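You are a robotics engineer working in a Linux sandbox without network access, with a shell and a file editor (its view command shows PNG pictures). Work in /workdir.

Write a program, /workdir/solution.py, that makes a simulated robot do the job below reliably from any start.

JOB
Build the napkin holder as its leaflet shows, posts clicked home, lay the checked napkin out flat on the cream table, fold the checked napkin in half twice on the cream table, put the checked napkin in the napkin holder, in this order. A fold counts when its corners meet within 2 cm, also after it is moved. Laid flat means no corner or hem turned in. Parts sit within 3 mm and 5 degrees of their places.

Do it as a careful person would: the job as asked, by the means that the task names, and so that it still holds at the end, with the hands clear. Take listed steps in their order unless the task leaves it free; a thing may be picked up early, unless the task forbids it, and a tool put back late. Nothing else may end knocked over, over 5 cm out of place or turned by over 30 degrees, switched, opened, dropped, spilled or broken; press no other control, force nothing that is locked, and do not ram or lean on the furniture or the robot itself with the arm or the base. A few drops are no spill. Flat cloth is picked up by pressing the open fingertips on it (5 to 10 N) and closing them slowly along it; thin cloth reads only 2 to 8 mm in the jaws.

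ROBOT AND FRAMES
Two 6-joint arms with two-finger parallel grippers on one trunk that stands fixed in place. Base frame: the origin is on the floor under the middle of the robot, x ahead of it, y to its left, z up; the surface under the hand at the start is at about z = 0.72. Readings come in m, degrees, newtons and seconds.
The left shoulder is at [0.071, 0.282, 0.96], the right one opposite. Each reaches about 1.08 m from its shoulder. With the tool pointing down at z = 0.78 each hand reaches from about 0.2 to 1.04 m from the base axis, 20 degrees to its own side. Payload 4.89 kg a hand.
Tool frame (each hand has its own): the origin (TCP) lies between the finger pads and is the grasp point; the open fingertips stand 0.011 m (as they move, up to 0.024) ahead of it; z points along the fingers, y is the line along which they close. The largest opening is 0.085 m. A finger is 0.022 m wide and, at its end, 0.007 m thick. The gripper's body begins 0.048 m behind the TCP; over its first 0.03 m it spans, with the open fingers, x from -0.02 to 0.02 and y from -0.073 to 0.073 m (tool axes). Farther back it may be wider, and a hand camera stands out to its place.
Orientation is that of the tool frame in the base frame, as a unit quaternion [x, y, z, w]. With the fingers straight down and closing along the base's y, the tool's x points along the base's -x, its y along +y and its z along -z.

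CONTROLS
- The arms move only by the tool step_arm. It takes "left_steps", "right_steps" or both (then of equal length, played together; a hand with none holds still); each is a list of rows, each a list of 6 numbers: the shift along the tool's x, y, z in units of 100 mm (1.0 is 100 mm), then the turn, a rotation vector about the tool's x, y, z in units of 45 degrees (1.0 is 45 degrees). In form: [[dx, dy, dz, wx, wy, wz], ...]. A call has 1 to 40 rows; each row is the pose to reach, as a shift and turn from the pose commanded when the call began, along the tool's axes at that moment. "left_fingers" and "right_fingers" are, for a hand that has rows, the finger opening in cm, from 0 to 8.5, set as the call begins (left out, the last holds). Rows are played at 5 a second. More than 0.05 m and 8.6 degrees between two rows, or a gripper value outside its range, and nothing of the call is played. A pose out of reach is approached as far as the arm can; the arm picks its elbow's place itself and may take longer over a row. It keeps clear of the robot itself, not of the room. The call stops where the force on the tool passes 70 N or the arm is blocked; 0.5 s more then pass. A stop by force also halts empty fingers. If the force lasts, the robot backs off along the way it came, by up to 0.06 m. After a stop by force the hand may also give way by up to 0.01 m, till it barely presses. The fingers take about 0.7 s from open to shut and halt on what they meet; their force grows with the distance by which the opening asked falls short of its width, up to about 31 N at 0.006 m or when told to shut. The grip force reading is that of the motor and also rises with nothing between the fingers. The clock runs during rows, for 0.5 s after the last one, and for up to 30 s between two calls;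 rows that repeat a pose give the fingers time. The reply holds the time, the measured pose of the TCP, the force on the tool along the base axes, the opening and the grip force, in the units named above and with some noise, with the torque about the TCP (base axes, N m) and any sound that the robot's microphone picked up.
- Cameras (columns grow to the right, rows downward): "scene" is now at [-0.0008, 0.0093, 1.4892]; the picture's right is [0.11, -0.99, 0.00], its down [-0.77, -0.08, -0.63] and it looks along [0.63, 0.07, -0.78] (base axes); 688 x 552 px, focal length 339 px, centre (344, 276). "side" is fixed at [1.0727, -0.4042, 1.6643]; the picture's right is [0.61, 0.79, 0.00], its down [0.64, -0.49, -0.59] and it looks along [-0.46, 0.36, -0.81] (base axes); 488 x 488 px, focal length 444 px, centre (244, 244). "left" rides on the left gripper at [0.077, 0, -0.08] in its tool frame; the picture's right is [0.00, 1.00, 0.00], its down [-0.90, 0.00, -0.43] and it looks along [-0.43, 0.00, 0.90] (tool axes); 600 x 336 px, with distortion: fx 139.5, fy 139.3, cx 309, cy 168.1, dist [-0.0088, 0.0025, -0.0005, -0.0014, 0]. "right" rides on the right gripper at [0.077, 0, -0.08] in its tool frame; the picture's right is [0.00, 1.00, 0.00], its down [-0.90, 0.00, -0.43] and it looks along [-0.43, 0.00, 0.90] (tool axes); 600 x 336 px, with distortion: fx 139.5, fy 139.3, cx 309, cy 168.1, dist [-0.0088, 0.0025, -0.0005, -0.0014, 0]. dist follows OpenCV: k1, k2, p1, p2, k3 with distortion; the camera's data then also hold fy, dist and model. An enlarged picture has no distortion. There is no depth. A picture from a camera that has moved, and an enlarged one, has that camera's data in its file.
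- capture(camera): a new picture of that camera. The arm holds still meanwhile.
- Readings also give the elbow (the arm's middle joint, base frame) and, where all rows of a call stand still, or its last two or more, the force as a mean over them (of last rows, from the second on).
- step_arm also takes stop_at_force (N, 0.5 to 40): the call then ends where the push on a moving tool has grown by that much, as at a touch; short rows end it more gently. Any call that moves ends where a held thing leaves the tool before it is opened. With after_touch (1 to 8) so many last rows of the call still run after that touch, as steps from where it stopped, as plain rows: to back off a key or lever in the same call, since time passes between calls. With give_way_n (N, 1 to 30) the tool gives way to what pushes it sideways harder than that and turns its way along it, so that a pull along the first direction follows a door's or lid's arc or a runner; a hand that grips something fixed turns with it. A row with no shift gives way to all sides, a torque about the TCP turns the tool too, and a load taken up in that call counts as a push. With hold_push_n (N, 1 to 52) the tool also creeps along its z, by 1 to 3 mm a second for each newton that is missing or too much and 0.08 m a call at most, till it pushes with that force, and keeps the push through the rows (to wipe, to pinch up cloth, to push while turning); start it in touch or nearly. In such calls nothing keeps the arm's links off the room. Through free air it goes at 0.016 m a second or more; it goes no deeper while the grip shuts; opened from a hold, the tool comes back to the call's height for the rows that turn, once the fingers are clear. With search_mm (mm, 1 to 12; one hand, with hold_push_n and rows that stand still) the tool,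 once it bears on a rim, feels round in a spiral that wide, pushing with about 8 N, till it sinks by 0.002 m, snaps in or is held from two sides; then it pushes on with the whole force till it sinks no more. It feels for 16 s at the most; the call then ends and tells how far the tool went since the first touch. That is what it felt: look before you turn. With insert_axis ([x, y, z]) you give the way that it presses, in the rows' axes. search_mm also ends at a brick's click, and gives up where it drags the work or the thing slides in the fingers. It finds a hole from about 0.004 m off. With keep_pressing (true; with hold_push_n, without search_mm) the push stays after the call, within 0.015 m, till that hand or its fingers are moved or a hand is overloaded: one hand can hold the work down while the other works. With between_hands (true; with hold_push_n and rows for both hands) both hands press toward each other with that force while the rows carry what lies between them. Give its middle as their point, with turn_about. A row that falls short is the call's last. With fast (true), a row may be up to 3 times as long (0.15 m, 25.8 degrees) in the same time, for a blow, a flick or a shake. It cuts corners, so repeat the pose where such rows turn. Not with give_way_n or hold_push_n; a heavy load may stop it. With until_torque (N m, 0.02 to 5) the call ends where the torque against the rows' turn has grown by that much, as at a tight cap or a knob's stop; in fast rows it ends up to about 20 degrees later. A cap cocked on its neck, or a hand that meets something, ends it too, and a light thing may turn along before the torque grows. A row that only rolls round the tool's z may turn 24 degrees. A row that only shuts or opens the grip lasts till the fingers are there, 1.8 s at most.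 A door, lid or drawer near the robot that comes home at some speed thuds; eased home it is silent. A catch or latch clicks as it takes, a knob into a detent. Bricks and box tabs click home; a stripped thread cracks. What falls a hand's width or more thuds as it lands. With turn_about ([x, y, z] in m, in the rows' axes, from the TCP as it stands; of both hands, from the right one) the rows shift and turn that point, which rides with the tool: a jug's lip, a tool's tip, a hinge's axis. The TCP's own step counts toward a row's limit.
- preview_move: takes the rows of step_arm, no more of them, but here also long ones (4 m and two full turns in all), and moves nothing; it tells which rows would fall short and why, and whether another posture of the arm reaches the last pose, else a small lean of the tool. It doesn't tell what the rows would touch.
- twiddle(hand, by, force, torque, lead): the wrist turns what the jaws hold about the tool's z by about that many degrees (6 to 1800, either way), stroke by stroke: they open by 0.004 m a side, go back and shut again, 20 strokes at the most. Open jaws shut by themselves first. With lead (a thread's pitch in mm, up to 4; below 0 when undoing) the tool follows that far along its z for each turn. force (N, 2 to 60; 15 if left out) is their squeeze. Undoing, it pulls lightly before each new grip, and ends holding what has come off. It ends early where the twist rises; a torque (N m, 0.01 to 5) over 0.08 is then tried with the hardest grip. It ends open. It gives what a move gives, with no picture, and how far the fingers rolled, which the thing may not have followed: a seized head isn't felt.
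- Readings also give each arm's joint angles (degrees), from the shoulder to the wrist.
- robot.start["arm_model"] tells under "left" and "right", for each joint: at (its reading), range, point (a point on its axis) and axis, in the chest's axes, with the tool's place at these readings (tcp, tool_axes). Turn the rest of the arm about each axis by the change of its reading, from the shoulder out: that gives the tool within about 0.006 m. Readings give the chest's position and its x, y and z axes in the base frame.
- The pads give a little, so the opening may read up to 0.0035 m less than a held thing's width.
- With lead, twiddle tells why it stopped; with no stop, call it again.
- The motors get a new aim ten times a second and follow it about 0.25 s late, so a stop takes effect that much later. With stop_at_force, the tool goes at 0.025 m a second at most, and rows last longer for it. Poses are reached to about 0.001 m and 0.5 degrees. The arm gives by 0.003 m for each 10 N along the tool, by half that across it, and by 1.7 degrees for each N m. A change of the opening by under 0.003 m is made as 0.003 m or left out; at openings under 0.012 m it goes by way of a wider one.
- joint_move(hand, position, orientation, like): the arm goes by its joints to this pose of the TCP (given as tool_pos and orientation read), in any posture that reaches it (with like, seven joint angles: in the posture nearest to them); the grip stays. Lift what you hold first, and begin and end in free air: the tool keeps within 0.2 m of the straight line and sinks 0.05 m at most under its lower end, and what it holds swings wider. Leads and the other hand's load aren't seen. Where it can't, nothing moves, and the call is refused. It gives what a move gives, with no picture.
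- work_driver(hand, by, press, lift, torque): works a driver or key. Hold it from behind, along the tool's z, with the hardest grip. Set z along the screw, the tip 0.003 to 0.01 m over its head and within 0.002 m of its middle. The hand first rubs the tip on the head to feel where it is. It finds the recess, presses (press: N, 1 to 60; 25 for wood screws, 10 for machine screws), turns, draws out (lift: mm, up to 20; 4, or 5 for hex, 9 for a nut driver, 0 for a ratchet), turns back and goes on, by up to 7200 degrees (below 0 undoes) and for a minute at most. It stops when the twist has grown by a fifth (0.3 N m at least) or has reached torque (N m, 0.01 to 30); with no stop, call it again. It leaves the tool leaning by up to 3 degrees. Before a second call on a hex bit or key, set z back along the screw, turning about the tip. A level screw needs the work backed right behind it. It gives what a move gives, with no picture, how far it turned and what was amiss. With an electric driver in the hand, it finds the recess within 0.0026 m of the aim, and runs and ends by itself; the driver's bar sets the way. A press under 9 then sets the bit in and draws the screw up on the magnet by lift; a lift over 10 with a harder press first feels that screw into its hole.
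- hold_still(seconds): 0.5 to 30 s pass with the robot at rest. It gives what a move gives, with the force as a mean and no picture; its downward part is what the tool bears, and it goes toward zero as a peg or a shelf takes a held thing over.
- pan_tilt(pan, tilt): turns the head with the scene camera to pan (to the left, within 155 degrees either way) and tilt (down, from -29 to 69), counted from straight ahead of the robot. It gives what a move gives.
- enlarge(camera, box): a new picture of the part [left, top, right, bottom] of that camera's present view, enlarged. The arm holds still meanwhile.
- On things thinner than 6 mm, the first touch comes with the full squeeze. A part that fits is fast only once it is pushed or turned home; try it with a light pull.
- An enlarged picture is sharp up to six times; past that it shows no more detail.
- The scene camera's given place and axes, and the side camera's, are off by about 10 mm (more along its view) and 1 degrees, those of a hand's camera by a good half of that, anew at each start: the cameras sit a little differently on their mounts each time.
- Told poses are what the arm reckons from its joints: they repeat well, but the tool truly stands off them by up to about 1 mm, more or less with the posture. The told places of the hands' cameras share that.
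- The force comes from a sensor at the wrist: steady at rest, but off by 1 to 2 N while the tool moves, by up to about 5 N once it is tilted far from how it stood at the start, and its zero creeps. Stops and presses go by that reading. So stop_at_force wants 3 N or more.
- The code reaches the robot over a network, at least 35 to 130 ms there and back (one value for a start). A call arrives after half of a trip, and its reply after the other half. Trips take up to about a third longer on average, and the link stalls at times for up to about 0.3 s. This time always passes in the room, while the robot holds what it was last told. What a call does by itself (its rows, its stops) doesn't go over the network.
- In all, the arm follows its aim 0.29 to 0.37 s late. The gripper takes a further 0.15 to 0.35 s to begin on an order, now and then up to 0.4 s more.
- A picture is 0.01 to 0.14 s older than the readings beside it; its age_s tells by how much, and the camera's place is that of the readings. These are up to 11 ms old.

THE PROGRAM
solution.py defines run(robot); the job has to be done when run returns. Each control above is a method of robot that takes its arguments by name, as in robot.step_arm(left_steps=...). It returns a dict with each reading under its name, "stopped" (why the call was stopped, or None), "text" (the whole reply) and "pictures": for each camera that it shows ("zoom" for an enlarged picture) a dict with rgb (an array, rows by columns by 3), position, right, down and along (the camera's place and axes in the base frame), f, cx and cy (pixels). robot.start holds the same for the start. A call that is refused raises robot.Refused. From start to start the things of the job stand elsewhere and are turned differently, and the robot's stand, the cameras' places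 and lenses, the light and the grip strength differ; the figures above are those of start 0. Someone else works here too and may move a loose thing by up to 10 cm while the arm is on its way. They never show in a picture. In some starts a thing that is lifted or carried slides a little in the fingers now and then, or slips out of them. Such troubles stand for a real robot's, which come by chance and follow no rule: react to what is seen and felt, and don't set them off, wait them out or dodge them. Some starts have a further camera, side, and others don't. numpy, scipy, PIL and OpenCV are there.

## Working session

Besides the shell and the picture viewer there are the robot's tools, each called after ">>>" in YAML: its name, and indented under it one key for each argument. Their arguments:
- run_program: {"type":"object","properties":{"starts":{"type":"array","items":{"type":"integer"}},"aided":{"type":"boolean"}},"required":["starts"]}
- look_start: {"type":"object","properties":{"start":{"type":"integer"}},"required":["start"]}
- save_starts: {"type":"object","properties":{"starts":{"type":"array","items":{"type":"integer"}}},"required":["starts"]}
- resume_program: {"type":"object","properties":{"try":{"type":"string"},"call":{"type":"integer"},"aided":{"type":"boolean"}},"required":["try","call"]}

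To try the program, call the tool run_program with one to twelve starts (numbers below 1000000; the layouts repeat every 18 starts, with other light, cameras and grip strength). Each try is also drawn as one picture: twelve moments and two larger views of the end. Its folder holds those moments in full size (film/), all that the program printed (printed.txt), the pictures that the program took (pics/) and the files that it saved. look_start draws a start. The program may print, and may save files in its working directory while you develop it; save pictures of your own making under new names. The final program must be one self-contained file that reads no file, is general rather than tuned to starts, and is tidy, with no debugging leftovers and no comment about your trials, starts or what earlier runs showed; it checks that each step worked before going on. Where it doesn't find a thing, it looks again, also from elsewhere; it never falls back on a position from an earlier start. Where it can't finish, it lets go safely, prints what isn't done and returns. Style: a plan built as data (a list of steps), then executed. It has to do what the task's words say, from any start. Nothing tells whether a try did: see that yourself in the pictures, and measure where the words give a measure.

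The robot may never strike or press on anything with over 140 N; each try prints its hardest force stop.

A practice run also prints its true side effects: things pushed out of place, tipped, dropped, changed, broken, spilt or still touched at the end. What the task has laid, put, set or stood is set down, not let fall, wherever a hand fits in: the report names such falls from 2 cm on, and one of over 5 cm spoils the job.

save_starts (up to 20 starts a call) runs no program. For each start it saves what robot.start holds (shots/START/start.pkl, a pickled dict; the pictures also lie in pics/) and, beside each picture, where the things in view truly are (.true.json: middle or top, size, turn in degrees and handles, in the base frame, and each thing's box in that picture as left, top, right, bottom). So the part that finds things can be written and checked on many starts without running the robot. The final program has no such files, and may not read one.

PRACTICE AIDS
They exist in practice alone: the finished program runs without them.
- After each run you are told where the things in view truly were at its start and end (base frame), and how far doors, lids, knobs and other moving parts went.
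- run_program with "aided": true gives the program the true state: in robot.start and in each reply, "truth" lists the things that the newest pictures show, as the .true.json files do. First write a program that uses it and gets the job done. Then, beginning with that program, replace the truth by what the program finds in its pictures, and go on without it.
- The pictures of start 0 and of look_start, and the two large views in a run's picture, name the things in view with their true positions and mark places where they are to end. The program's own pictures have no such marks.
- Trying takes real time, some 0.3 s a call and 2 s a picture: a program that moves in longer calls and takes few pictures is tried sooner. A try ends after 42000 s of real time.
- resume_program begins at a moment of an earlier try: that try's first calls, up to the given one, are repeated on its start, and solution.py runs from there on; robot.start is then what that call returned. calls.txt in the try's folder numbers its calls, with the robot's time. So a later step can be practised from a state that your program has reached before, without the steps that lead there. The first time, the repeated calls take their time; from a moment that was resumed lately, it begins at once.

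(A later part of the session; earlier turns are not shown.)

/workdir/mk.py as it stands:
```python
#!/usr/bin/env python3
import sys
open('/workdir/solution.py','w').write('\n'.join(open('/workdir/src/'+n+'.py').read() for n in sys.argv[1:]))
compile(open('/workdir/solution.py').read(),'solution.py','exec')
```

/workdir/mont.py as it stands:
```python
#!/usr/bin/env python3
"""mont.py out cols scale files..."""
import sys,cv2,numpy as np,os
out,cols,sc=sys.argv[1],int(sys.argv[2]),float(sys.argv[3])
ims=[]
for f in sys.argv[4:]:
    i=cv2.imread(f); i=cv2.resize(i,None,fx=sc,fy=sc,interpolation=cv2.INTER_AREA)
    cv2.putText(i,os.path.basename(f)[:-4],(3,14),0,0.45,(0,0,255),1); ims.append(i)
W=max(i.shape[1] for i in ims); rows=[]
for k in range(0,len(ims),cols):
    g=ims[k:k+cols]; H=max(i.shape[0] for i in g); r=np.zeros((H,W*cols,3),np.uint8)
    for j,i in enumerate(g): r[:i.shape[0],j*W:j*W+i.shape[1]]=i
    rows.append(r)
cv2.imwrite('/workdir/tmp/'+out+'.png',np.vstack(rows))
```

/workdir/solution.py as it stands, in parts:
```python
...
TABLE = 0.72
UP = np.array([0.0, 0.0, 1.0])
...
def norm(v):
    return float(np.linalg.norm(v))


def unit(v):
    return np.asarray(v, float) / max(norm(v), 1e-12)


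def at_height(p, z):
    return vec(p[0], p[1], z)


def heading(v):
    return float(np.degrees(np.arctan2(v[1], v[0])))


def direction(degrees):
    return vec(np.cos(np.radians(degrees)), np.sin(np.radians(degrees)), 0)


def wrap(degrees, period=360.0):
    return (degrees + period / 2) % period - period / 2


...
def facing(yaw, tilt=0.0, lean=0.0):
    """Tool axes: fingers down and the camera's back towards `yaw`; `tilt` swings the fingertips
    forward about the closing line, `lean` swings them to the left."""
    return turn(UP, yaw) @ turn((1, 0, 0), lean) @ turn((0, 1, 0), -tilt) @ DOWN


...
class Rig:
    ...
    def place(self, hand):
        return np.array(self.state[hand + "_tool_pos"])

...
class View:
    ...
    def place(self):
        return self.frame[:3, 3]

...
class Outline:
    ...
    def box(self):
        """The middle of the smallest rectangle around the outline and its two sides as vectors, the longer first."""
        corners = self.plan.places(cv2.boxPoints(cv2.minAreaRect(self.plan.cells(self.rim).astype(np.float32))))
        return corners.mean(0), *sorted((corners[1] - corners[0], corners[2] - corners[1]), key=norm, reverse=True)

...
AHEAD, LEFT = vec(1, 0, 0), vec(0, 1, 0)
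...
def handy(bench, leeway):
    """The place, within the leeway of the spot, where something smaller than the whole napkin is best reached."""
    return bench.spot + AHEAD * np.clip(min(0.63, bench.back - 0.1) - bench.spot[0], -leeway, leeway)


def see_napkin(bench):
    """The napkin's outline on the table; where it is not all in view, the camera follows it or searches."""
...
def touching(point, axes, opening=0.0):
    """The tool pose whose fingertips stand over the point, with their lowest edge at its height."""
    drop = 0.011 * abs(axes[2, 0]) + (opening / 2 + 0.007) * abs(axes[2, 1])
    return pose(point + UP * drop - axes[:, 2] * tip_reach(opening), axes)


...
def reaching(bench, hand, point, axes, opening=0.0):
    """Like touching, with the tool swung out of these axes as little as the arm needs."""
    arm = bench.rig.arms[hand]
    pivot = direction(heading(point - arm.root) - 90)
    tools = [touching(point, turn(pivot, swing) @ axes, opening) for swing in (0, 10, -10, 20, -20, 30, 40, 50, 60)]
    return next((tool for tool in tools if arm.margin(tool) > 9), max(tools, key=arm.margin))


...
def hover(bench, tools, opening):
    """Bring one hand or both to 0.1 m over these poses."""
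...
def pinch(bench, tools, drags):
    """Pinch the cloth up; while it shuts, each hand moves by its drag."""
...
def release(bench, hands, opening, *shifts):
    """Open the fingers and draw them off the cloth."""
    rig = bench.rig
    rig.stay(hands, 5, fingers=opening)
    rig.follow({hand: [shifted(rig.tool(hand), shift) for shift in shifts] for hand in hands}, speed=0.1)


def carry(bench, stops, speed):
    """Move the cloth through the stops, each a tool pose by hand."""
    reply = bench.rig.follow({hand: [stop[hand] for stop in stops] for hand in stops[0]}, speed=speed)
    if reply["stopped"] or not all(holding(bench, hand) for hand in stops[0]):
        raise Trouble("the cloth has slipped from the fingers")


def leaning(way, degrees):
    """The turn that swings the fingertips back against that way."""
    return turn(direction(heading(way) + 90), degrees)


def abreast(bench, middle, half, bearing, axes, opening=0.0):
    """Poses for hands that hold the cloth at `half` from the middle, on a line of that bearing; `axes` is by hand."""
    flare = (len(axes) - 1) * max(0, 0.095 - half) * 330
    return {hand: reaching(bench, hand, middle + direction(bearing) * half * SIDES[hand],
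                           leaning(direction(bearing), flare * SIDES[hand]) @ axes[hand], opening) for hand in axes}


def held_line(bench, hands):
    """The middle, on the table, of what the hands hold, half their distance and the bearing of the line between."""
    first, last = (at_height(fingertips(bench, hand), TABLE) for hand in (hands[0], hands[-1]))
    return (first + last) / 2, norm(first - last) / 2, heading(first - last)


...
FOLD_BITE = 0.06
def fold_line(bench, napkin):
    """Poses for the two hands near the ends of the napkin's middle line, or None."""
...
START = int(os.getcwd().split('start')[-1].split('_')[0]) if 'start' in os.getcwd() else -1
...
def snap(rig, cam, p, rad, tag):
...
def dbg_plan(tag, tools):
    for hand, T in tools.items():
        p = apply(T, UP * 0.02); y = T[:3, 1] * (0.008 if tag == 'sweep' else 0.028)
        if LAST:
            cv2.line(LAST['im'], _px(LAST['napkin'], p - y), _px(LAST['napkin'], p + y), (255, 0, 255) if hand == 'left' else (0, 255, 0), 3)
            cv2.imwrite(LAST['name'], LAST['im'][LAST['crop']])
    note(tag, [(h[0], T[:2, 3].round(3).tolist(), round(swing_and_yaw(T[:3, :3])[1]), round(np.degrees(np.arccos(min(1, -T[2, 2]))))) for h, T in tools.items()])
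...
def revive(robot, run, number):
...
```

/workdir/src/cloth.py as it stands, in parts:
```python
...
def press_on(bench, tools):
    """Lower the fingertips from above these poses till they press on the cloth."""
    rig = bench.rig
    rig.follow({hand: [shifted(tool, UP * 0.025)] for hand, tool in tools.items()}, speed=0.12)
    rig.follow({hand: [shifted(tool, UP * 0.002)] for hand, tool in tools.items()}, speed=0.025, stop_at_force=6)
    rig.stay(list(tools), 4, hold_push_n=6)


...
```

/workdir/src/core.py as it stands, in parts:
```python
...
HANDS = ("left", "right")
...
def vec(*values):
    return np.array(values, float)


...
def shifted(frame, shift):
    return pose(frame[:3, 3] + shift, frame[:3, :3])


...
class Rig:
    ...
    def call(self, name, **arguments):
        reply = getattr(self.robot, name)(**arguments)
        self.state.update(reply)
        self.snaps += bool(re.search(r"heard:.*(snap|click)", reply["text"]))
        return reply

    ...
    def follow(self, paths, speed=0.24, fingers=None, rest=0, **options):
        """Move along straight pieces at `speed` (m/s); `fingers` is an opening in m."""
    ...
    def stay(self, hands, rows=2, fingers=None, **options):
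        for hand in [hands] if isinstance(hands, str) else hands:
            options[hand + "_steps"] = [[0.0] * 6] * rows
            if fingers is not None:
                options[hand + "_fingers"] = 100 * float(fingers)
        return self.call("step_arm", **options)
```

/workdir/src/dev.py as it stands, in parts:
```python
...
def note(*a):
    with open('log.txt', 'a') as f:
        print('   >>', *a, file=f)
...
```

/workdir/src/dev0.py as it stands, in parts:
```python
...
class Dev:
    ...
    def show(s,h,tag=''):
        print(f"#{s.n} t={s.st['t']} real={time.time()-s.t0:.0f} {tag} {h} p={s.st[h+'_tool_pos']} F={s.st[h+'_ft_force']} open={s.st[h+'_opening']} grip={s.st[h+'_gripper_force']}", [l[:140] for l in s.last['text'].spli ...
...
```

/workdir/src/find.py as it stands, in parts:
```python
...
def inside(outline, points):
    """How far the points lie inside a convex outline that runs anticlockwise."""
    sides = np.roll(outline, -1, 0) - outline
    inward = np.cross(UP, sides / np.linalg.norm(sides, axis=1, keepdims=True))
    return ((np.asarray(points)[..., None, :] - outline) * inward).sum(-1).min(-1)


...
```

```bash
cd /workdir
cat > src/e18.py <<'E'
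def fold1(bench, napkin, path):
    rig = bench.rig; tools = fold_line(bench, napkin); hands = list(tools); way = -AHEAD
    middle = handy(bench, 0.06) + AHEAD * 0.02
    dbg_plan('fold', tools)
    hover(bench, tools, FOLD_BITE)
    pinch(bench, tools, {hand: np.zeros(3) for hand in hands})
    start, half, bearing = held_line(bench, hands)
    yaws = {hand: rig.arms[hand].yaw(tools[hand]) for hand in hands}
    carry(bench, [abreast(bench, start + UP * 0.18, half, bearing, {hand: facing(yaw) for hand, yaw in yaws.items()})], 0.12)
    axes = {hand: facing(yaw + wrap(heading(way) + 90 - yaw, 180)) for hand, yaw in yaws.items()}
    carry(bench, [abreast(bench, middle + way * s + UP * z, half, 90, {hand: leaning(way, lean) @ axes[hand] for hand in hands}) for s, z, lean in path], 0.1)
    release(bench, hands, 0.02, way * 0.035 + UP * 0.02, way * 0.05 + UP * 0.1)
    bench.napkin = middle
    return see_napkin(bench)

def fold2(bench, napkin, tilt=25, back=20, inset=0.012, opening=0.06):
    rig, hand = bench.rig, "right"
    middle, long, short = napkin.box()
    inward = unit(short) * np.sign(short[0])
    edge = napkin.rim[np.argmin(np.linalg.norm(napkin.rim - middle + inward * norm(short) / 2, axis=1))]
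    point = at_height(middle + inward * ((edge - middle) @ inward + inset), TABLE)
    yaw = heading(inward)
    axes = facing(yaw, tilt)
    tool = touching(point, axes, opening)
    dbg_plan('fold', {hand: tool})
    hover(bench, {hand: tool}, opening)
    pinch(bench, {hand: tool}, {hand: np.zeros(3)})
    way, goal = direction(-135), handy(bench, 0.06) + AHEAD * 0.01
    carry(bench, [{hand: reaching(bench, hand, point + inward * s + UP * z, facing(yaw, t))} for s, z, t in ((0.0, 0.1, tilt), (0.04, 0.18, tilt / 2 - back / 2), (0.1, 0.25, -back))], 0.1)
    snap(rig, 'scene', rig.place(hand) - UP * 0.1, 0.22, 'hang')
    carry(bench, [{hand: reaching(bench, hand, goal + way * s + UP * z, leaning(way, lean) @ facing(-45, -back))}
                  for s, z, lean in ((-0.2, 0.245, 0), (-0.18, 0.215, 0), (-0.08, 0.17, 0), (0.055, 0.03, 20), (0.087, 0.008, 35))], 0.1)
    release(bench, [hand], 0.02, way * 0.035 + UP * 0.02, way * 0.05 + UP * 0.1)
    bench.napkin = goal
    return see_napkin(bench)

SHALLOW = ((-0.2, 0.18, 0), (-0.185, 0.15, 0), (-0.065, 0.112, 0), (0.02, 0.028, 20), (0.05, 0.008, 35))
def run(robot):
    bench = revive(robot, *{28: ('032_start28', 74), 32: ('032_start32', 72)}[START])
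    napkin = see_napkin(bench)
    napkin = fold1(bench, napkin, SHALLOW)
    fold2(bench, napkin)
E
./mk.py core eye fit find outline bench build cloth dev rs e18 && python3 -c "import ast;ast.parse(open('solution.py').read())"; ls -d runs/03[3-6]*
```

```text
runs/033_start25
runs/034_start25
runs/035_start25
runs/036_start25
```

>>> resume_program:
  try: "032_start32"
  call: 525
  aided: true

```text
start 32: the program ran to its end; ended at 1062 s after 32 calls; force stops 0; side effects: none; picture: runs/037_start32/film.png
truly, at the start (base frame, m): oak slat middle [0.44, -0.432, 0.736], turned -89.0 degrees; oak slat middle [0.397, -0.439, 0.736], turned -95.0 degrees; oak slat middle [0.568, -0.67, 0.736], turned -180.0 degrees; oak slat middle [0.652, -0.801, 0.736], turned -26.0 degrees; grooved post middle [0.496, -0.865, 0.735], turned -134.0 degrees; grooved post middle [0.383, -0.745, 0.735], turned 87.0 degrees; grooved post middle [0.414, -0.668, 0.735], turned -66.0 degrees; grooved post middle [0.49, -0.771, 0.735], turned 56.0 degrees; checked napkin middle [0.57, -0.096, 0.745], its own corners [[0.505, -0.086, 0.723], [0.595, -0.186, 0.726], [0.684, -0.106, 0.721], [0.544, 0.03, 0.722]], 24% lying open; cream table top [0.685, -0.77, 0.72], turned -90.0 degrees; napkin holder top [0.59, -0.455, 0.732], turned -90.0 degrees
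truly, at the end (base frame, m): oak slat middle [0.589, -0.565, 0.76], turned 0.0 degrees; oak slat middle [0.591, -0.345, 0.76], turned 0.0 degrees; oak slat middle [0.48, -0.454, 0.76], turned -90.0 degrees; oak slat middle [0.7, -0.455, 0.76], turned 90.0 degrees; grooved post middle [0.7, -0.345, 0.756], turned 89.0 degrees; grooved post middle [0.48, -0.565, 0.756], turned 90.0 degrees; grooved post middle [0.48, -0.345, 0.756], turned 0.0 degrees; grooved post middle [0.7, -0.565, 0.756], turned -180.0 degrees; checked napkin middle [0.645, -0.026, 0.727], its own corners [[0.707, 0.072, 0.721], [0.722, 0.04, 0.735], [0.721, 0.054, 0.721], [0.721, 0.048, 0.722]], 25% lying open; cream table top [0.685, -0.77, 0.72], turned -90.0 degrees; napkin holder top [0.59, -0.455, 0.732], turned -90.0 degrees
```

>>> resume_program:
  try: "032_start28"
  call: 514
  aided: true

```text
start 28: the program ran to its end; ended at 1202 s after 35 calls; force stops 0; side effects: none; picture: runs/038_start28/film.png
truly, at the start (base frame, m): oak slat middle [0.68, -0.293, 0.736], turned -88.0 degrees; oak slat middle [0.626, -0.261, 0.736], turned -96.0 degrees; oak slat middle [0.819, -0.468, 0.736], turned -6.0 degrees; oak slat middle [0.829, -0.65, 0.736], turned -43.0 degrees; grooved post middle [0.691, -0.556, 0.735], turned -12.0 degrees; grooved post middle [0.809, -0.534, 0.735], turned -86.0 degrees; grooved post middle [0.64, -0.457, 0.735], turned 176.0 degrees; grooved post middle [0.655, -0.703, 0.735], turned 157.0 degrees; checked napkin middle [0.83, 0.104, 0.741], its own corners [[0.788, 0.104, 0.735], [0.884, 0.021, 0.722], [0.775, 0.104, 0.765], [0.743, 0.212, 0.721]], 16% lying open; cream table top [0.935, -0.62, 0.72], turned -90.0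 degrees; napkin holder top [0.84, -0.305, 0.732], turned -90.0 degrees
truly, at the end (base frame, m): oak slat middle [0.839, -0.499, 0.76], turned 1.0 degrees; oak slat middle [0.837, -0.278, 0.76], turned 1.0 degrees; oak slat middle [0.948, -0.386, 0.76], turned -89.0 degrees; oak slat middle [0.729, -0.389, 0.76], turned -89.0 degrees; grooved post middle [0.73, -0.5, 0.756], turned -89.0 degrees; grooved post middle [0.95, -0.497, 0.756], turned -179.0 degrees; grooved post middle [0.948, -0.277, 0.756], turned -179.0 degrees; grooved post middle [0.728, -0.28, 0.756], turned 90.0 degrees; checked napkin middle [0.709, 0.014, 0.733], its own corners [[0.835, 0.037, 0.724], [0.759, 0.072, 0.728], [0.705, 0.073, 0.721], [0.721, 0.053, 0.721]], 25% lying open; cream table top [0.935, -0.62, 0.72], turned -90.0 degrees; napkin holder top [0.839, -0.388, 0.732], turned -89.0 degrees
```

```bash
cd /workdir; for r in 037_start32 038_start28; do grep -E ">> (cloth|pinch|fold)" runs/$r/log.txt | cut -c1-170; done; ./mont.py out 4 0.8 runs/037_start32/c0*.jpg runs/037_start32/s*hang.png runs/038_start28/c0*.jpg runs/038_start28/s*hang.png
```

```text
   >> cloth 1 #2 a=1.017 box=0.340x0.337 gap=0.013 sq=1 open=1.0 top=0.729  d=[323, 323, 336, 336, 477, 455] z=[1, 7, 1, 1]
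   >> fold [('l', [0.67, 0.145], -91, 0), ('r', [0.668, -0.126], 89, 0)]
   >> pinch [0.0023, 0.002]
   >> cloth 2 #17 a=0.518 box=0.345x0.170 open=0.5 top=0.746  d=[33, 323, 12, 338, 350, 311] z=[1, 12, 1, 1]
   >> fold [('r', [0.578, -0.022], 0, 25)]
   >> pinch [0.0023]
   >> cloth 3 #30 a=0.261 box=0.182x0.174 open=0.25 top=0.745  d=[38, 20, 6, 28, 23, 15] z=[1, 15, 1, 2]
   >> cloth 1 #3 a=1.009 box=0.338x0.335 gap=0.005 sq=1 open=0.97 top=0.738  d=[323, 326, 329, 329, 469, 456] z=[9, 18, 1, 1]
   >> fold [('l', [0.794, 0.127], -87, 0), ('r', [0.806, -0.144], 93, 0)]
   >> pinch [0.0019, 0.0019]
   >> cloth 2 #18 a=0.487 box=0.344x0.166 open=0.46 top=0.743  d=[27, 316, 6, 333, 337, 313] z=[6, 1, 3, 3]
   >> fold [('r', [0.666, 0.017], 0, 25)]
   >> pinch [0.0048]
   >> cloth 3 #33 a=0.253 box=0.222x0.171 open=0.25 top=0.764  d=[84, 54, 26, 115, 135, 43] z=[4, 8, 1, 1]
```

View /workdir/tmp/out.png

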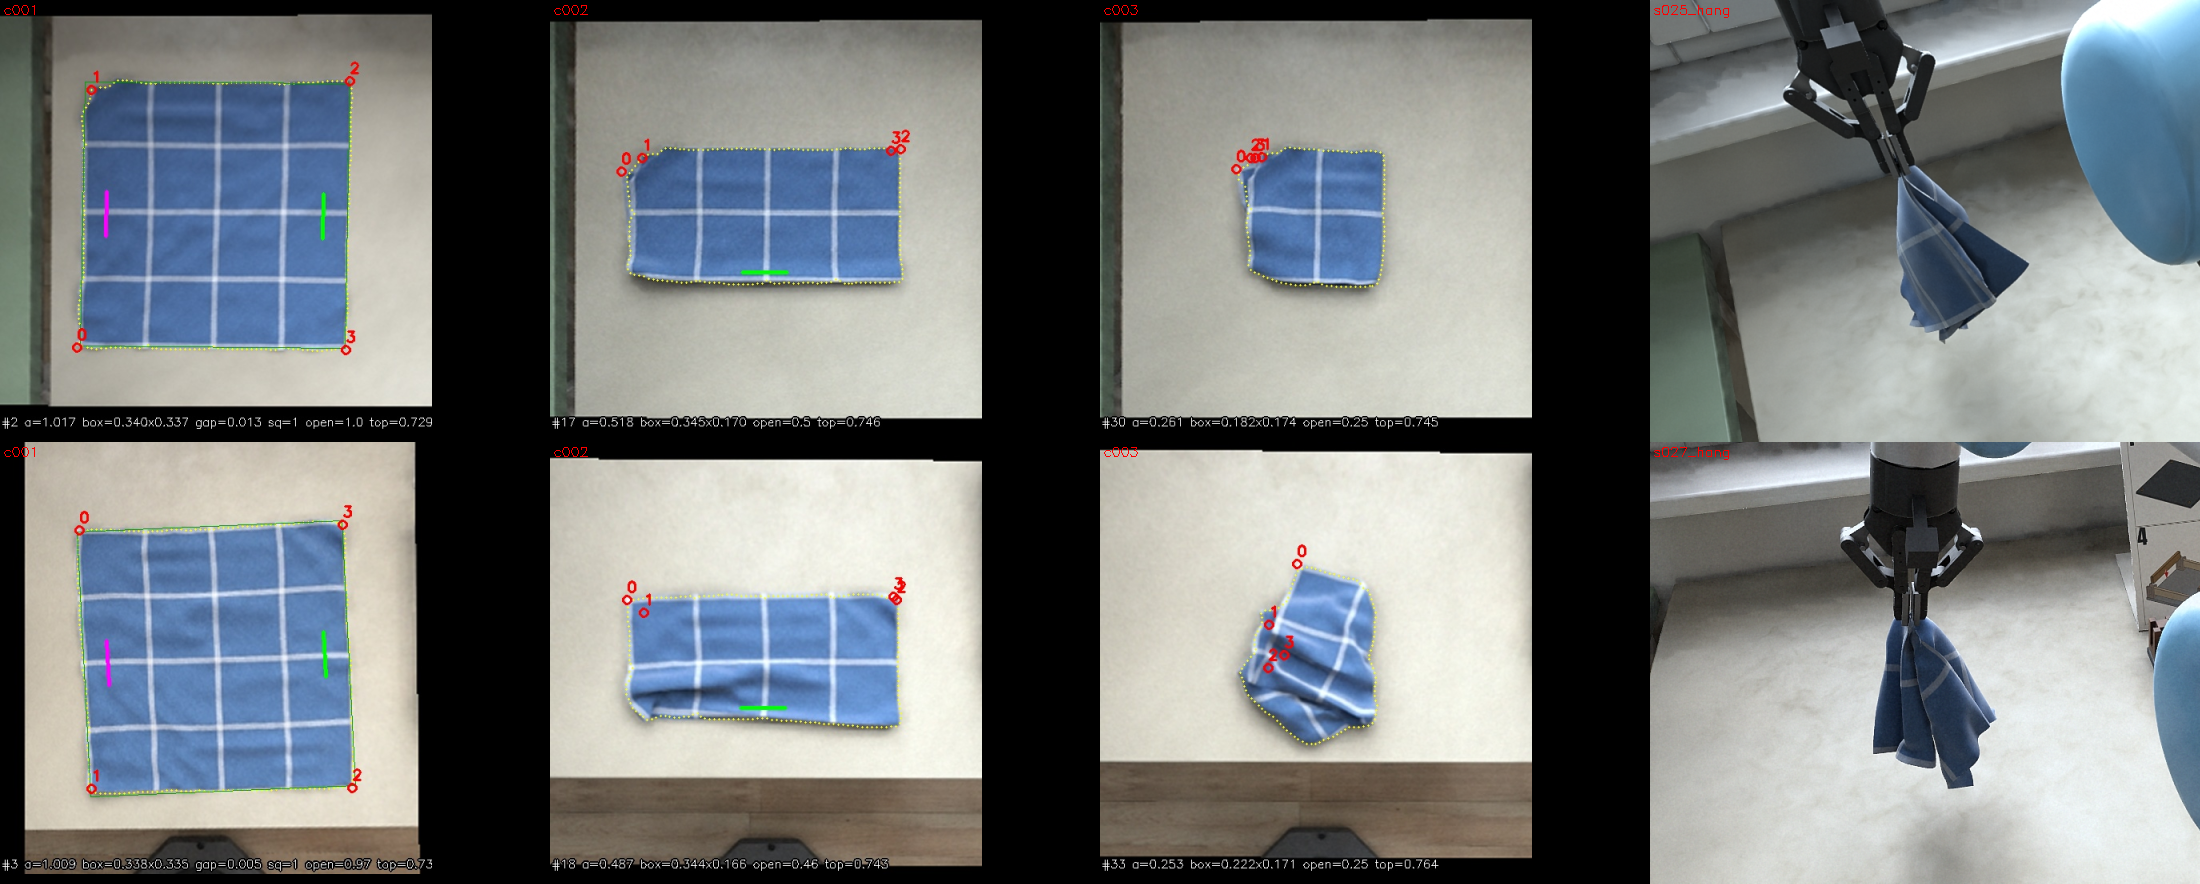

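```bash
cd /workdir && cat > src/e19.py <<'E'
def shots(bench, tag, hands=HANDS, box=(150, 60, 470, 336)):
    for h in hands:
        pic = bench.rig.call('enlarge', camera=h, box=list(box))['pictures']['zoom']
        cv2.imwrite(f's{h[0]}{bench.rig.n:03d}_{tag}.png', pic['rgb'][:, :, ::-1])
def fold1(bench, napkin, path):
    rig = bench.rig; tools = fold_line(bench, napkin); hands = list(tools); way = -AHEAD
    middle = handy(bench, 0.06) + AHEAD * 0.02
    dbg_plan('fold', tools)
    hover(bench, tools, FOLD_BITE)
    pinch(bench, tools, {hand: np.zeros(3) for hand in hands})
    shots(bench, 'pinch')
    start, half, bearing = held_line(bench, hands)
    yaws = {hand: rig.arms[hand].yaw(tools[hand]) for hand in hands}
    carry(bench, [abreast(bench, start + UP * 0.18, half, bearing, {hand: facing(yaw) for hand, yaw in yaws.items()})], 0.12)
    shots(bench, 'hang'); snap(rig, 'scene', start + UP * 0.1, 0.2, 'hang')
    axes = {hand: facing(yaw + wrap(heading(way) + 90 - yaw, 180)) for hand, yaw in yaws.items()}
    stops = [abreast(bench, middle + way * s + UP * z, half, 90, {hand: leaning(way, lean) @ axes[hand] for hand in hands}) for s, z, lean in path]
    carry(bench, stops[:3], 0.1)
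    shots(bench, 'land')
    carry(bench, stops[3:], 0.1)
    shots(bench, 'down')
    release(bench, hands, 0.02, way * 0.035 + UP * 0.02)
    shots(bench, 'off')
    rig.follow({h: [shifted(rig.tool(h), way * 0.015 + UP * 0.08)] for h in hands})
    bench.napkin = middle
    return see_napkin(bench)
SHALLOW = ((-0.2, 0.18, 0), (-0.185, 0.15, 0), (-0.065, 0.112, 0), (0.02, 0.028, 20), (0.05, 0.008, 35))
def run(robot):
    bench = revive(robot, *{28: ('032_start28', 74), 32: ('032_start32', 72)}[START])
    napkin = see_napkin(bench)
    napkin = fold1(bench, napkin, SHALLOW)
E
./mk.py core eye fit find outline bench build cloth dev rs e19
```

```text
(no output)
```

>>> resume_program:
  try: "032_start28"
  call: 514
  aided: true

```text
start 28: the program ran to its end; ended at 1157 s after 34 calls; force stops 0; side effects: none; picture: runs/039_start28/film.png
truly, at the start (base frame, m): oak slat middle [0.68, -0.293, 0.736], turned -88.0 degrees; oak slat middle [0.626, -0.261, 0.736], turned -96.0 degrees; oak slat middle [0.819, -0.468, 0.736], turned -6.0 degrees; oak slat middle [0.829, -0.65, 0.736], turned -43.0 degrees; grooved post middle [0.691, -0.556, 0.735], turned -12.0 degrees; grooved post middle [0.809, -0.534, 0.735], turned -86.0 degrees; grooved post middle [0.64, -0.457, 0.735], turned 176.0 degrees; grooved post middle [0.655, -0.703, 0.735], turned 157.0 degrees; checked napkin middle [0.83, 0.104, 0.741], its own corners [[0.788, 0.104, 0.735], [0.884, 0.021, 0.722], [0.775, 0.104, 0.765], [0.743, 0.212, 0.721]], 16% lying open; cream table top [0.935, -0.62, 0.72], turned -90.0 degrees; napkin holder top [0.84, -0.305, 0.732], turned -90.0 degrees
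truly, at the end (base frame, m): oak slat middle [0.839, -0.499, 0.76], turned 1.0 degrees; oak slat middle [0.837, -0.278, 0.76], turned 1.0 degrees; oak slat middle [0.948, -0.386, 0.76], turned -89.0 degrees; oak slat middle [0.729, -0.389, 0.76], turned -89.0 degrees; grooved post middle [0.73, -0.5, 0.756], turned -89.0 degrees; grooved post middle [0.95, -0.497, 0.756], turned -179.0 degrees; grooved post middle [0.948, -0.277, 0.756], turned -179.0 degrees; grooved post middle [0.728, -0.28, 0.756], turned 90.0 degrees; checked napkin middle [0.736, 0.016, 0.724], its own corners [[0.811, 0.186, 0.725], [0.793, 0.165, 0.721], [0.811, -0.152, 0.724], [0.814, -0.146, 0.722]], 47% lying open; cream table top [0.935, -0.62, 0.72], turned -90.0 degrees; napkin holder top [0.839, -0.388, 0.732], turned -89.0 degrees
```

```bash
cd /workdir; r=$(ls -d runs/0* | tail -1); grep -E ">> (cloth|pinch|fold)" $r/log.txt | cut -c1-170; ./mont.py out 4 0.75 $r/sl*.png $r/c002.jpg $r/s0*.png $r/sr*_down.png
```

```text
   >> cloth 1 #3 a=1.009 box=0.338x0.336 gap=0.006 sq=1 open=0.97 top=0.738  d=[323, 326, 329, 329, 469, 456] z=[9, 18, 1, 1]
   >> fold [('l', [0.795, 0.127], -87, 0), ('r', [0.807, -0.144], 93, 0)]
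   >> pinch [0.0024, 0.0019]
   >> cloth 2 #32 a=0.490 box=0.340x0.165 open=0.47 top=0.742  d=[28, 318, 7, 332, 338, 312] z=[5, 1, 4, 2]
```

View /workdir/tmp/out.png

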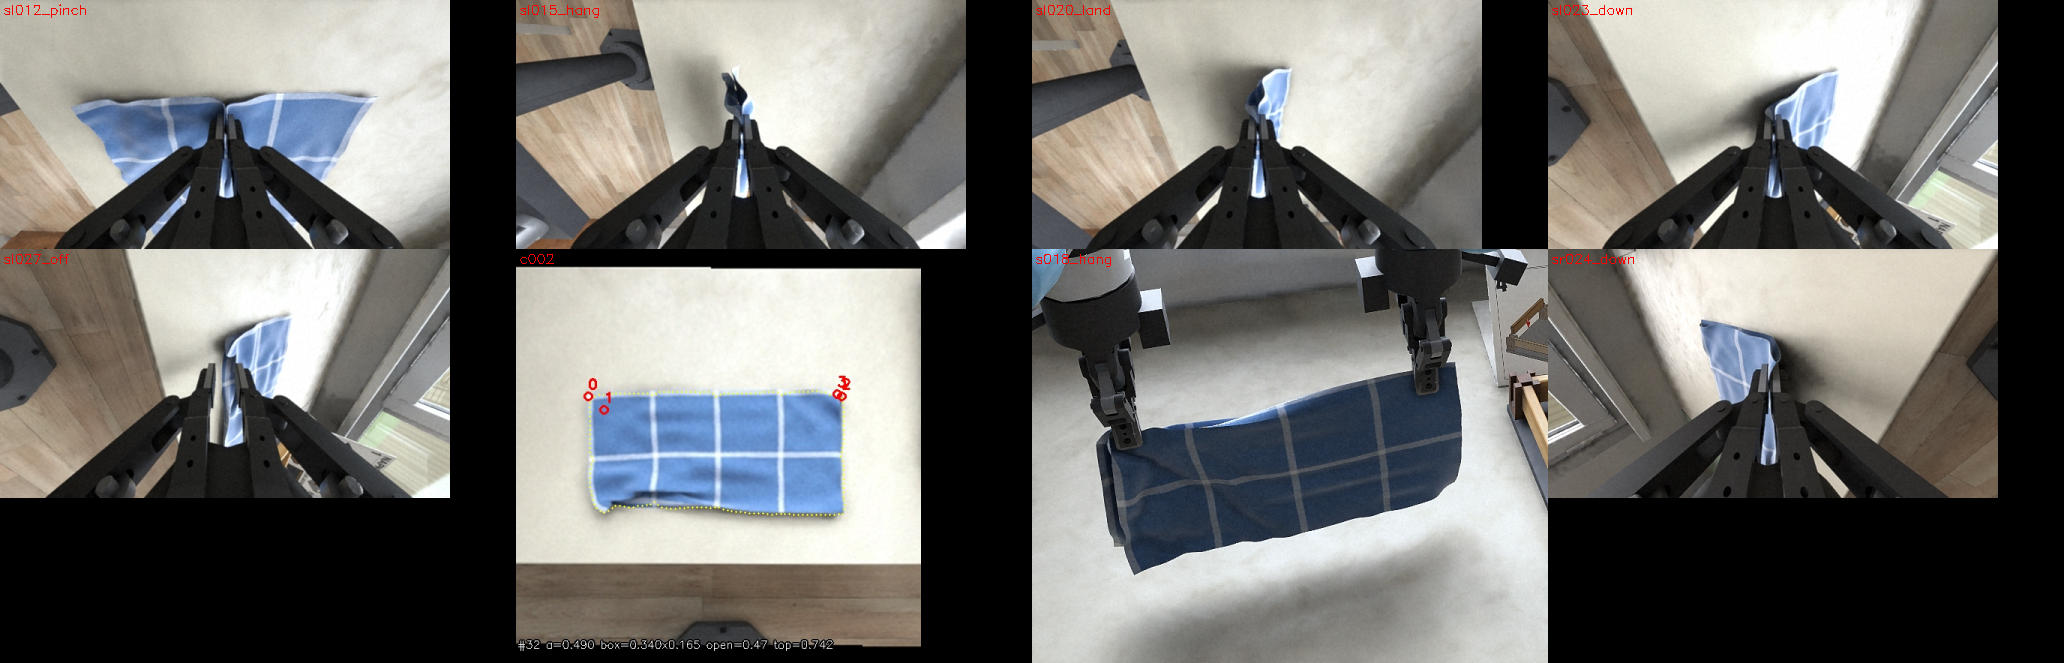

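```bash
cd /workdir && ls shots/7 shots/7/pics shots/9/pics shots/16/pics 2>/dev/null | head -50; ls pics | head; ls runs/032_start25/film | head -20
```

```text
shots/16/pics:
000_left.json
000_left.png
000_left.true.json
000_right.json
000_right.png
000_right.true.json
000_scene.json
000_scene.png
000_scene.true.json
000_side.json
000_side.png
000_side.true.json

shots/7:
pics
start.pkl

shots/7/pics:
000_left.json
000_left.png
000_left.true.json
000_right.json
000_right.png
000_right.true.json
000_scene.json
000_scene.png
000_scene.true.json
000_side.json
000_side.png
000_side.true.json

shots/9/pics:
000_left.json
000_left.png
000_left.true.json
000_right.json
000_right.png
000_right.true.json
000_scene.json
000_scene.png
000_scene.true.json
000_side.json
000_side.png
000_side.true.json
00_0s.png
01_38s.png
02_82s.png
03_128s.png
04_186s.png
05_259s.png
06_322s.png
07_445s.png
08_616s.png
09_765s.png
10_894s.png
11_1021s.png
```

```bash
cd /workdir && ./mont.py out 3 0.9 shots/7/pics/000_scene.png shots/9/pics/000_scene.png shots/16/pics/000_scene.png shots/7/pics/000_side.png shots/9/pics/000_side.png shots/16/pics/000_side.png
```

```text
(no output)
```

View /workdir/tmp/out.png

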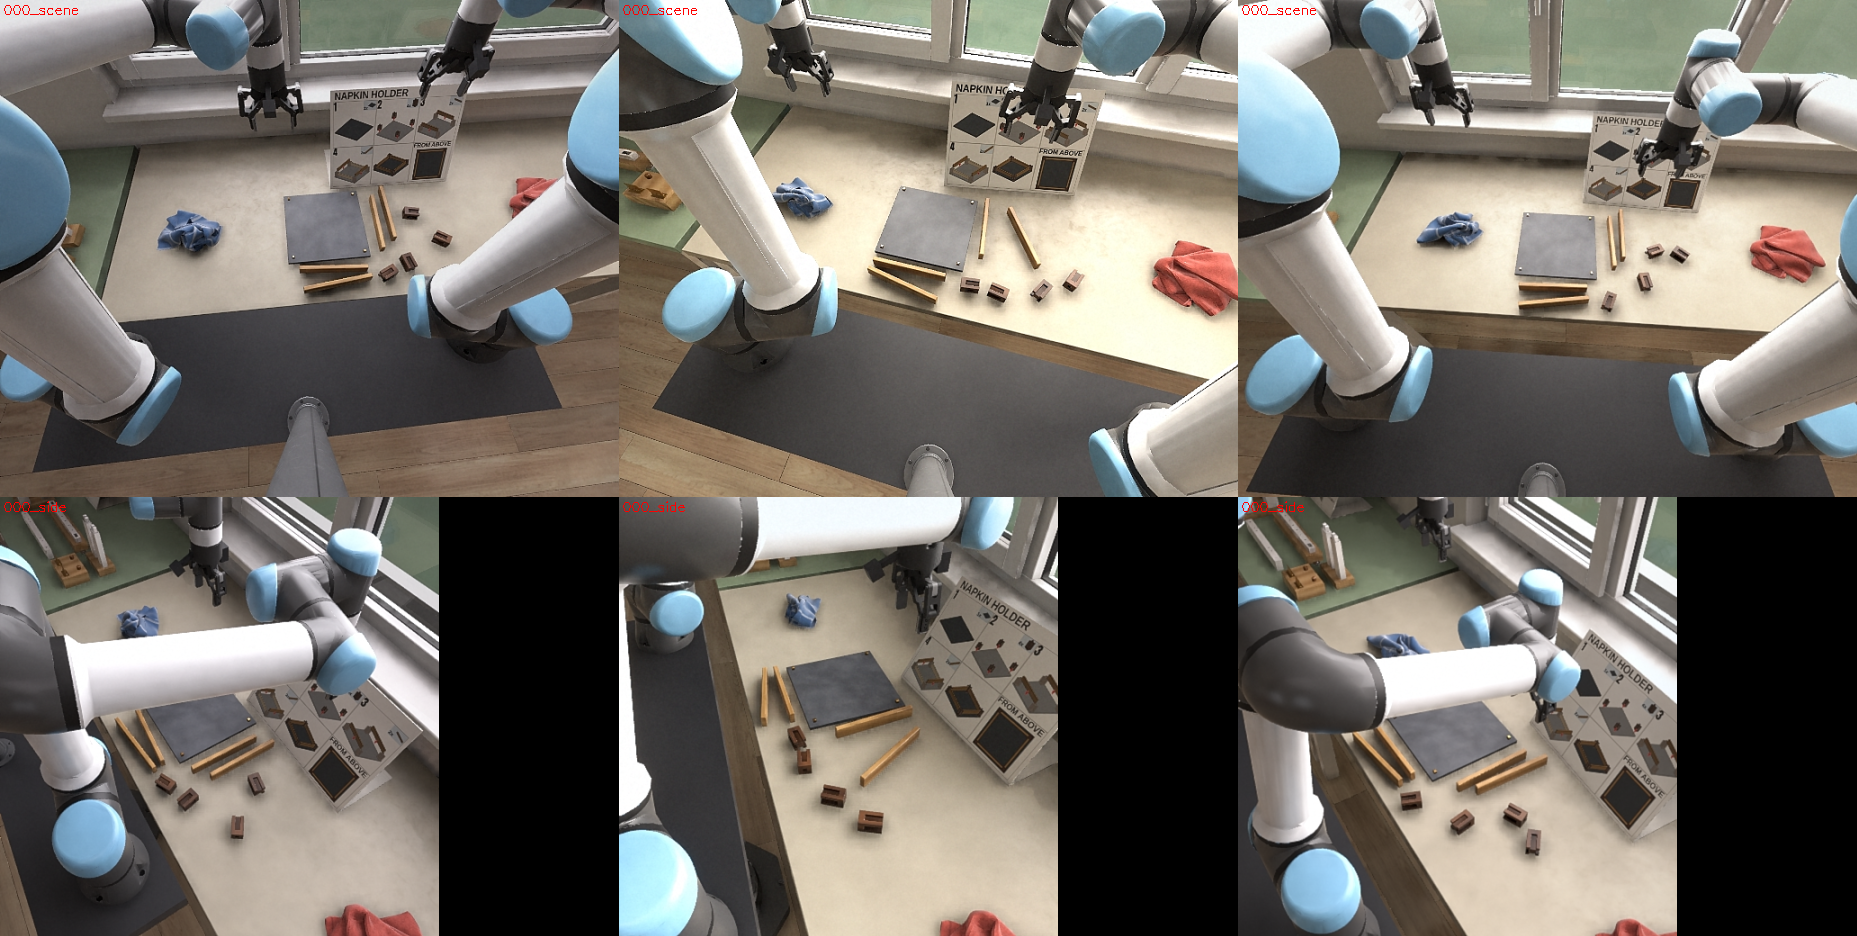

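```bash
cd /workdir && cat > src/e20.py <<'E'
def near_edge(bench, y):
    xs = np.arange(0.1, 0.9, 0.002)
    return xs[np.argmax(inside(bench.table, np.c_[xs, xs * 0 + y, xs * 0]) > 0)]
def fold1(bench, napkin, bite=0.05):
    global FOLD_BITE
    FOLD_BITE = bite
    rig = bench.rig; tools = fold_line(bench, napkin); hands = list(tools); way = AHEAD
    edge = vec(near_edge(bench, bench.spot[1]), bench.spot[1], TABLE); note('edge', edge)
    dbg_plan('fold', tools)
    hover(bench, tools, bite)
    pinch(bench, tools, {hand: np.zeros(3) for hand in hands})
    start, half, bearing = held_line(bench, hands)
    yaws = {hand: rig.arms[hand].yaw(tools[hand]) for hand in hands}
    carry(bench, [abreast(bench, start + UP * 0.18, half, bearing, {hand: facing(yaw) for hand, yaw in yaws.items()})], 0.12)
    snap(rig, 'scene', start + UP * 0.1, 0.2, 'hang')
    axes = {hand: facing(yaw + wrap(heading(way) + 90 - yaw, 180)) for hand, yaw in yaws.items()}
    path = ((-0.04, 0.18, 0), (-0.04, 0.06, 0), (0.05, 0.04, 0), (0.13, 0.02, 20), (0.18, 0.008, 35))
    carry(bench, [abreast(bench, edge + way * s + UP * z, half, 90, {hand: leaning(way, lean) @ axes[hand] for hand in hands}) for s, z, lean in path], 0.1)
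    note('lean', [round(np.degrees(np.arccos(-rig.tool(h)[2, 2]))) for h in hands])
    release(bench, hands, 0.02, way * 0.035 + UP * 0.02, way * 0.04 + UP * 0.1)
    bench.napkin = edge + way * 0.12
    return see_napkin(bench)

def fold2(bench, napkin, tilt=0, back=35, inset=0.012, opening=0.055):
    rig, hand = bench.rig, "right"
    middle, long, short = napkin.box()
    inward = -unit(short) * np.sign(short[0])
    edge = napkin.rim[np.argmin(np.linalg.norm(napkin.rim - middle + inward * norm(short) / 2, axis=1))]
    point = at_height(middle + inward * ((edge - middle) @ inward + inset), TABLE)
    yaw = heading(-inward)
    tool = touching(point, facing(yaw, -tilt), opening)
    dbg_plan('fold', {hand: tool})
    hover(bench, {hand: tool}, opening)
    pinch(bench, {hand: tool}, {hand: np.zeros(3)})
    way = AHEAD; edge = vec(near_edge(bench, bench.spot[1]), bench.spot[1], TABLE)
    carry(bench, [{hand: reaching(bench, hand, point + inward * s + UP * z, facing(yaw, t))} for s, z, t in ((0.0, 0.1, -tilt), (0.04, 0.18, back / 2 - tilt / 2), (0.1, 0.25, back))], 0.1)
    snap(rig, 'scene', rig.place(hand) - UP * 0.1, 0.22, 'hang')
    carry(bench, [{hand: reaching(bench, hand, edge + way * s + UP * z, leaning(way, lean) @ facing(90, back))}
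                  for s, z, lean in ((-0.06, 0.25, 0), (-0.06, 0.07, 0), (0.05, 0.05, 0), (0.18, 0.02, 20), (0.235, 0.008, 35))], 0.1)
    release(bench, [hand], 0.02, way * 0.035 + UP * 0.02, way * 0.04 + UP * 0.1)
    bench.napkin = edge + way * 0.15
    return see_napkin(bench)

def run(robot):
    bench = revive(robot, *{28: ('032_start28', 74), 32: ('032_start32', 72)}[START])
    napkin = see_napkin(bench)
    napkin = fold1(bench, napkin)
    fold2(bench, napkin)
E
./mk.py core eye fit find outline bench build cloth dev rs e20; cat > show.sh <<'E'
#!/bin/bash
# show.sh [cols scale]: notes and pictures of the newest run
cd /workdir; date; r=$(ls -d runs/[0-9]* | tail -1); echo $r
grep -E ">> " $r/log.txt | grep -v ">> pic" | cut -c7-170; grep -hE "short|limit|blocked|passed" $r/log.txt | cut -c1-40,150-330 | head -5; tail -3 $r/printed.txt
./mont.py out ${1:-4} ${2:-0.7} $(ls -tr $r/c[0-9]*.jpg $r/s*.png 2>/dev/null)
E
chmod +x show.sh
```

```text
(no output)
```

>>> resume_program:
  try: "032_start28"
  call: 514
  aided: true

```text
start 28: the program ran to its end; ended at 1200 s after 36 calls; force stops 0; side effects: none; picture: runs/040_start28/film.png
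truly, at the start (base frame, m): oak slat middle [0.68, -0.293, 0.736], turned -88.0 degrees; oak slat middle [0.626, -0.261, 0.736], turned -96.0 degrees; oak slat middle [0.819, -0.468, 0.736], turned -6.0 degrees; oak slat middle [0.829, -0.65, 0.736], turned -43.0 degrees; grooved post middle [0.691, -0.556, 0.735], turned -12.0 degrees; grooved post middle [0.809, -0.534, 0.735], turned -86.0 degrees; grooved post middle [0.64, -0.457, 0.735], turned 176.0 degrees; grooved post middle [0.655, -0.703, 0.735], turned 157.0 degrees; checked napkin middle [0.83, 0.104, 0.741], its own corners [[0.788, 0.104, 0.735], [0.884, 0.021, 0.722], [0.775, 0.104, 0.765], [0.743, 0.212, 0.721]], 16% lying open; cream table top [0.935, -0.62, 0.72], turned -90.0 degrees; napkin holder top [0.84, -0.305, 0.732], turned -90.0 degrees
truly, at the end (base frame, m): oak slat middle [0.839, -0.499, 0.76], turned 1.0 degrees; oak slat middle [0.837, -0.278, 0.76], turned 1.0 degrees; oak slat middle [0.948, -0.386, 0.76], turned -89.0 degrees; oak slat middle [0.729, -0.389, 0.76], turned -89.0 degrees; grooved post middle [0.73, -0.5, 0.756], turned -89.0 degrees; grooved post middle [0.95, -0.497, 0.756], turned -179.0 degrees; grooved post middle [0.948, -0.277, 0.756], turned -179.0 degrees; grooved post middle [0.728, -0.28, 0.756], turned 90.0 degrees; checked napkin middle [0.731, 0.006, 0.725], its own corners [[0.607, 0.031, 0.721], [0.627, -0.008, 0.74], [0.634, -0.029, 0.722], [0.627, -0.023, 0.721]], 28% lying open; cream table top [0.935, -0.62, 0.72], turned -90.0 degrees; napkin holder top [0.839, -0.388, 0.732], turned -89.0 degrees
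```

```bash
cd /workdir && ./show.sh 5 0.65
```

```text
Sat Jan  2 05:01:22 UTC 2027
runs/040_start28
cloth 1 #3 a=1.008 box=0.338x0.335 gap=0.006 sq=1 open=0.97 top=0.738  d=[323, 326, 329, 329, 469, 456] z=[9, 18, 1, 1]
edge [0.586  0.0147 0.72  ]
fold [('l', [0.796, 0.127], -87, 0), ('r', [0.806, -0.144], 93, 0)]
pinch [0.0024, 0.0019]
lean [26, 26]
cloth 2 #20 a=0.491 box=0.337x0.169 open=0.49 top=0.74  d=[25, 328, 21, 334, 347, 316] z=[1, 16, 1, 9]
fold [('r', [0.766, 0.012], 0, 0)]
pinch [0.0029]
cloth 3 #34 a=0.275 box=0.199x0.170 open=0.28 top=0.761  d=[48, 29, 9, 58, 66, 24] z=[1, 20, 2, 1]
#31 t=1190.2 real=333 step_arm {'right_sas far as the arm can: row 2 (row 2: joint 3 at its end (1 is at the shoulder); short by 0.015 m and 0.0 degrees)
```

View /workdir/tmp/out.png

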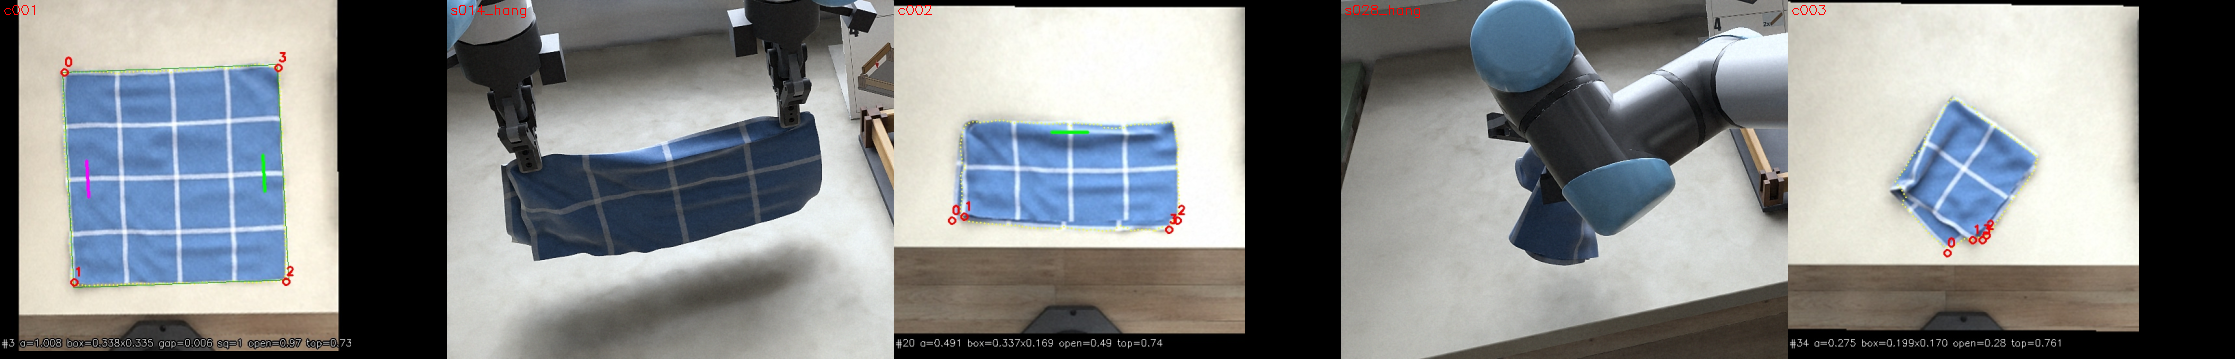

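```bash
cd /workdir
cat > src/e21.py <<'E'
def shots(bench, tag, hands=HANDS, box=(255, 140, 365, 240)):
    for h in hands:
        pic = bench.rig.call('enlarge', camera=h, box=list(box))['pictures']['zoom']
        cv2.imwrite(f's{bench.rig.n:03d}{h[0]}_{tag}.png', pic['rgb'][:, 120:-120, ::-1])
def run(robot):
    bench = revive(robot, *{28: ('032_start28', 74), 32: ('032_start32', 72)}[START]); rig = bench.rig
    napkin = see_napkin(bench)
    tools = fold_line(bench, napkin); hands = list(tools)
    hover(bench, tools, FOLD_BITE)
    press_on(bench, tools)
    shots(bench, '60')
    for o in (0.05, 0.035, 0.02, 0):
        rig.stay(hands, 2, fingers=o, hold_push_n=6)
        shots(bench, str(o))
    rig.follow({h: [shifted(rig.tool(h), UP * 0.04)] for h in hands}, speed=0.1)
    shots(bench, 'up')
E
./mk.py core eye fit find outline bench build cloth dev rs e21
```

```text
(no output)
```

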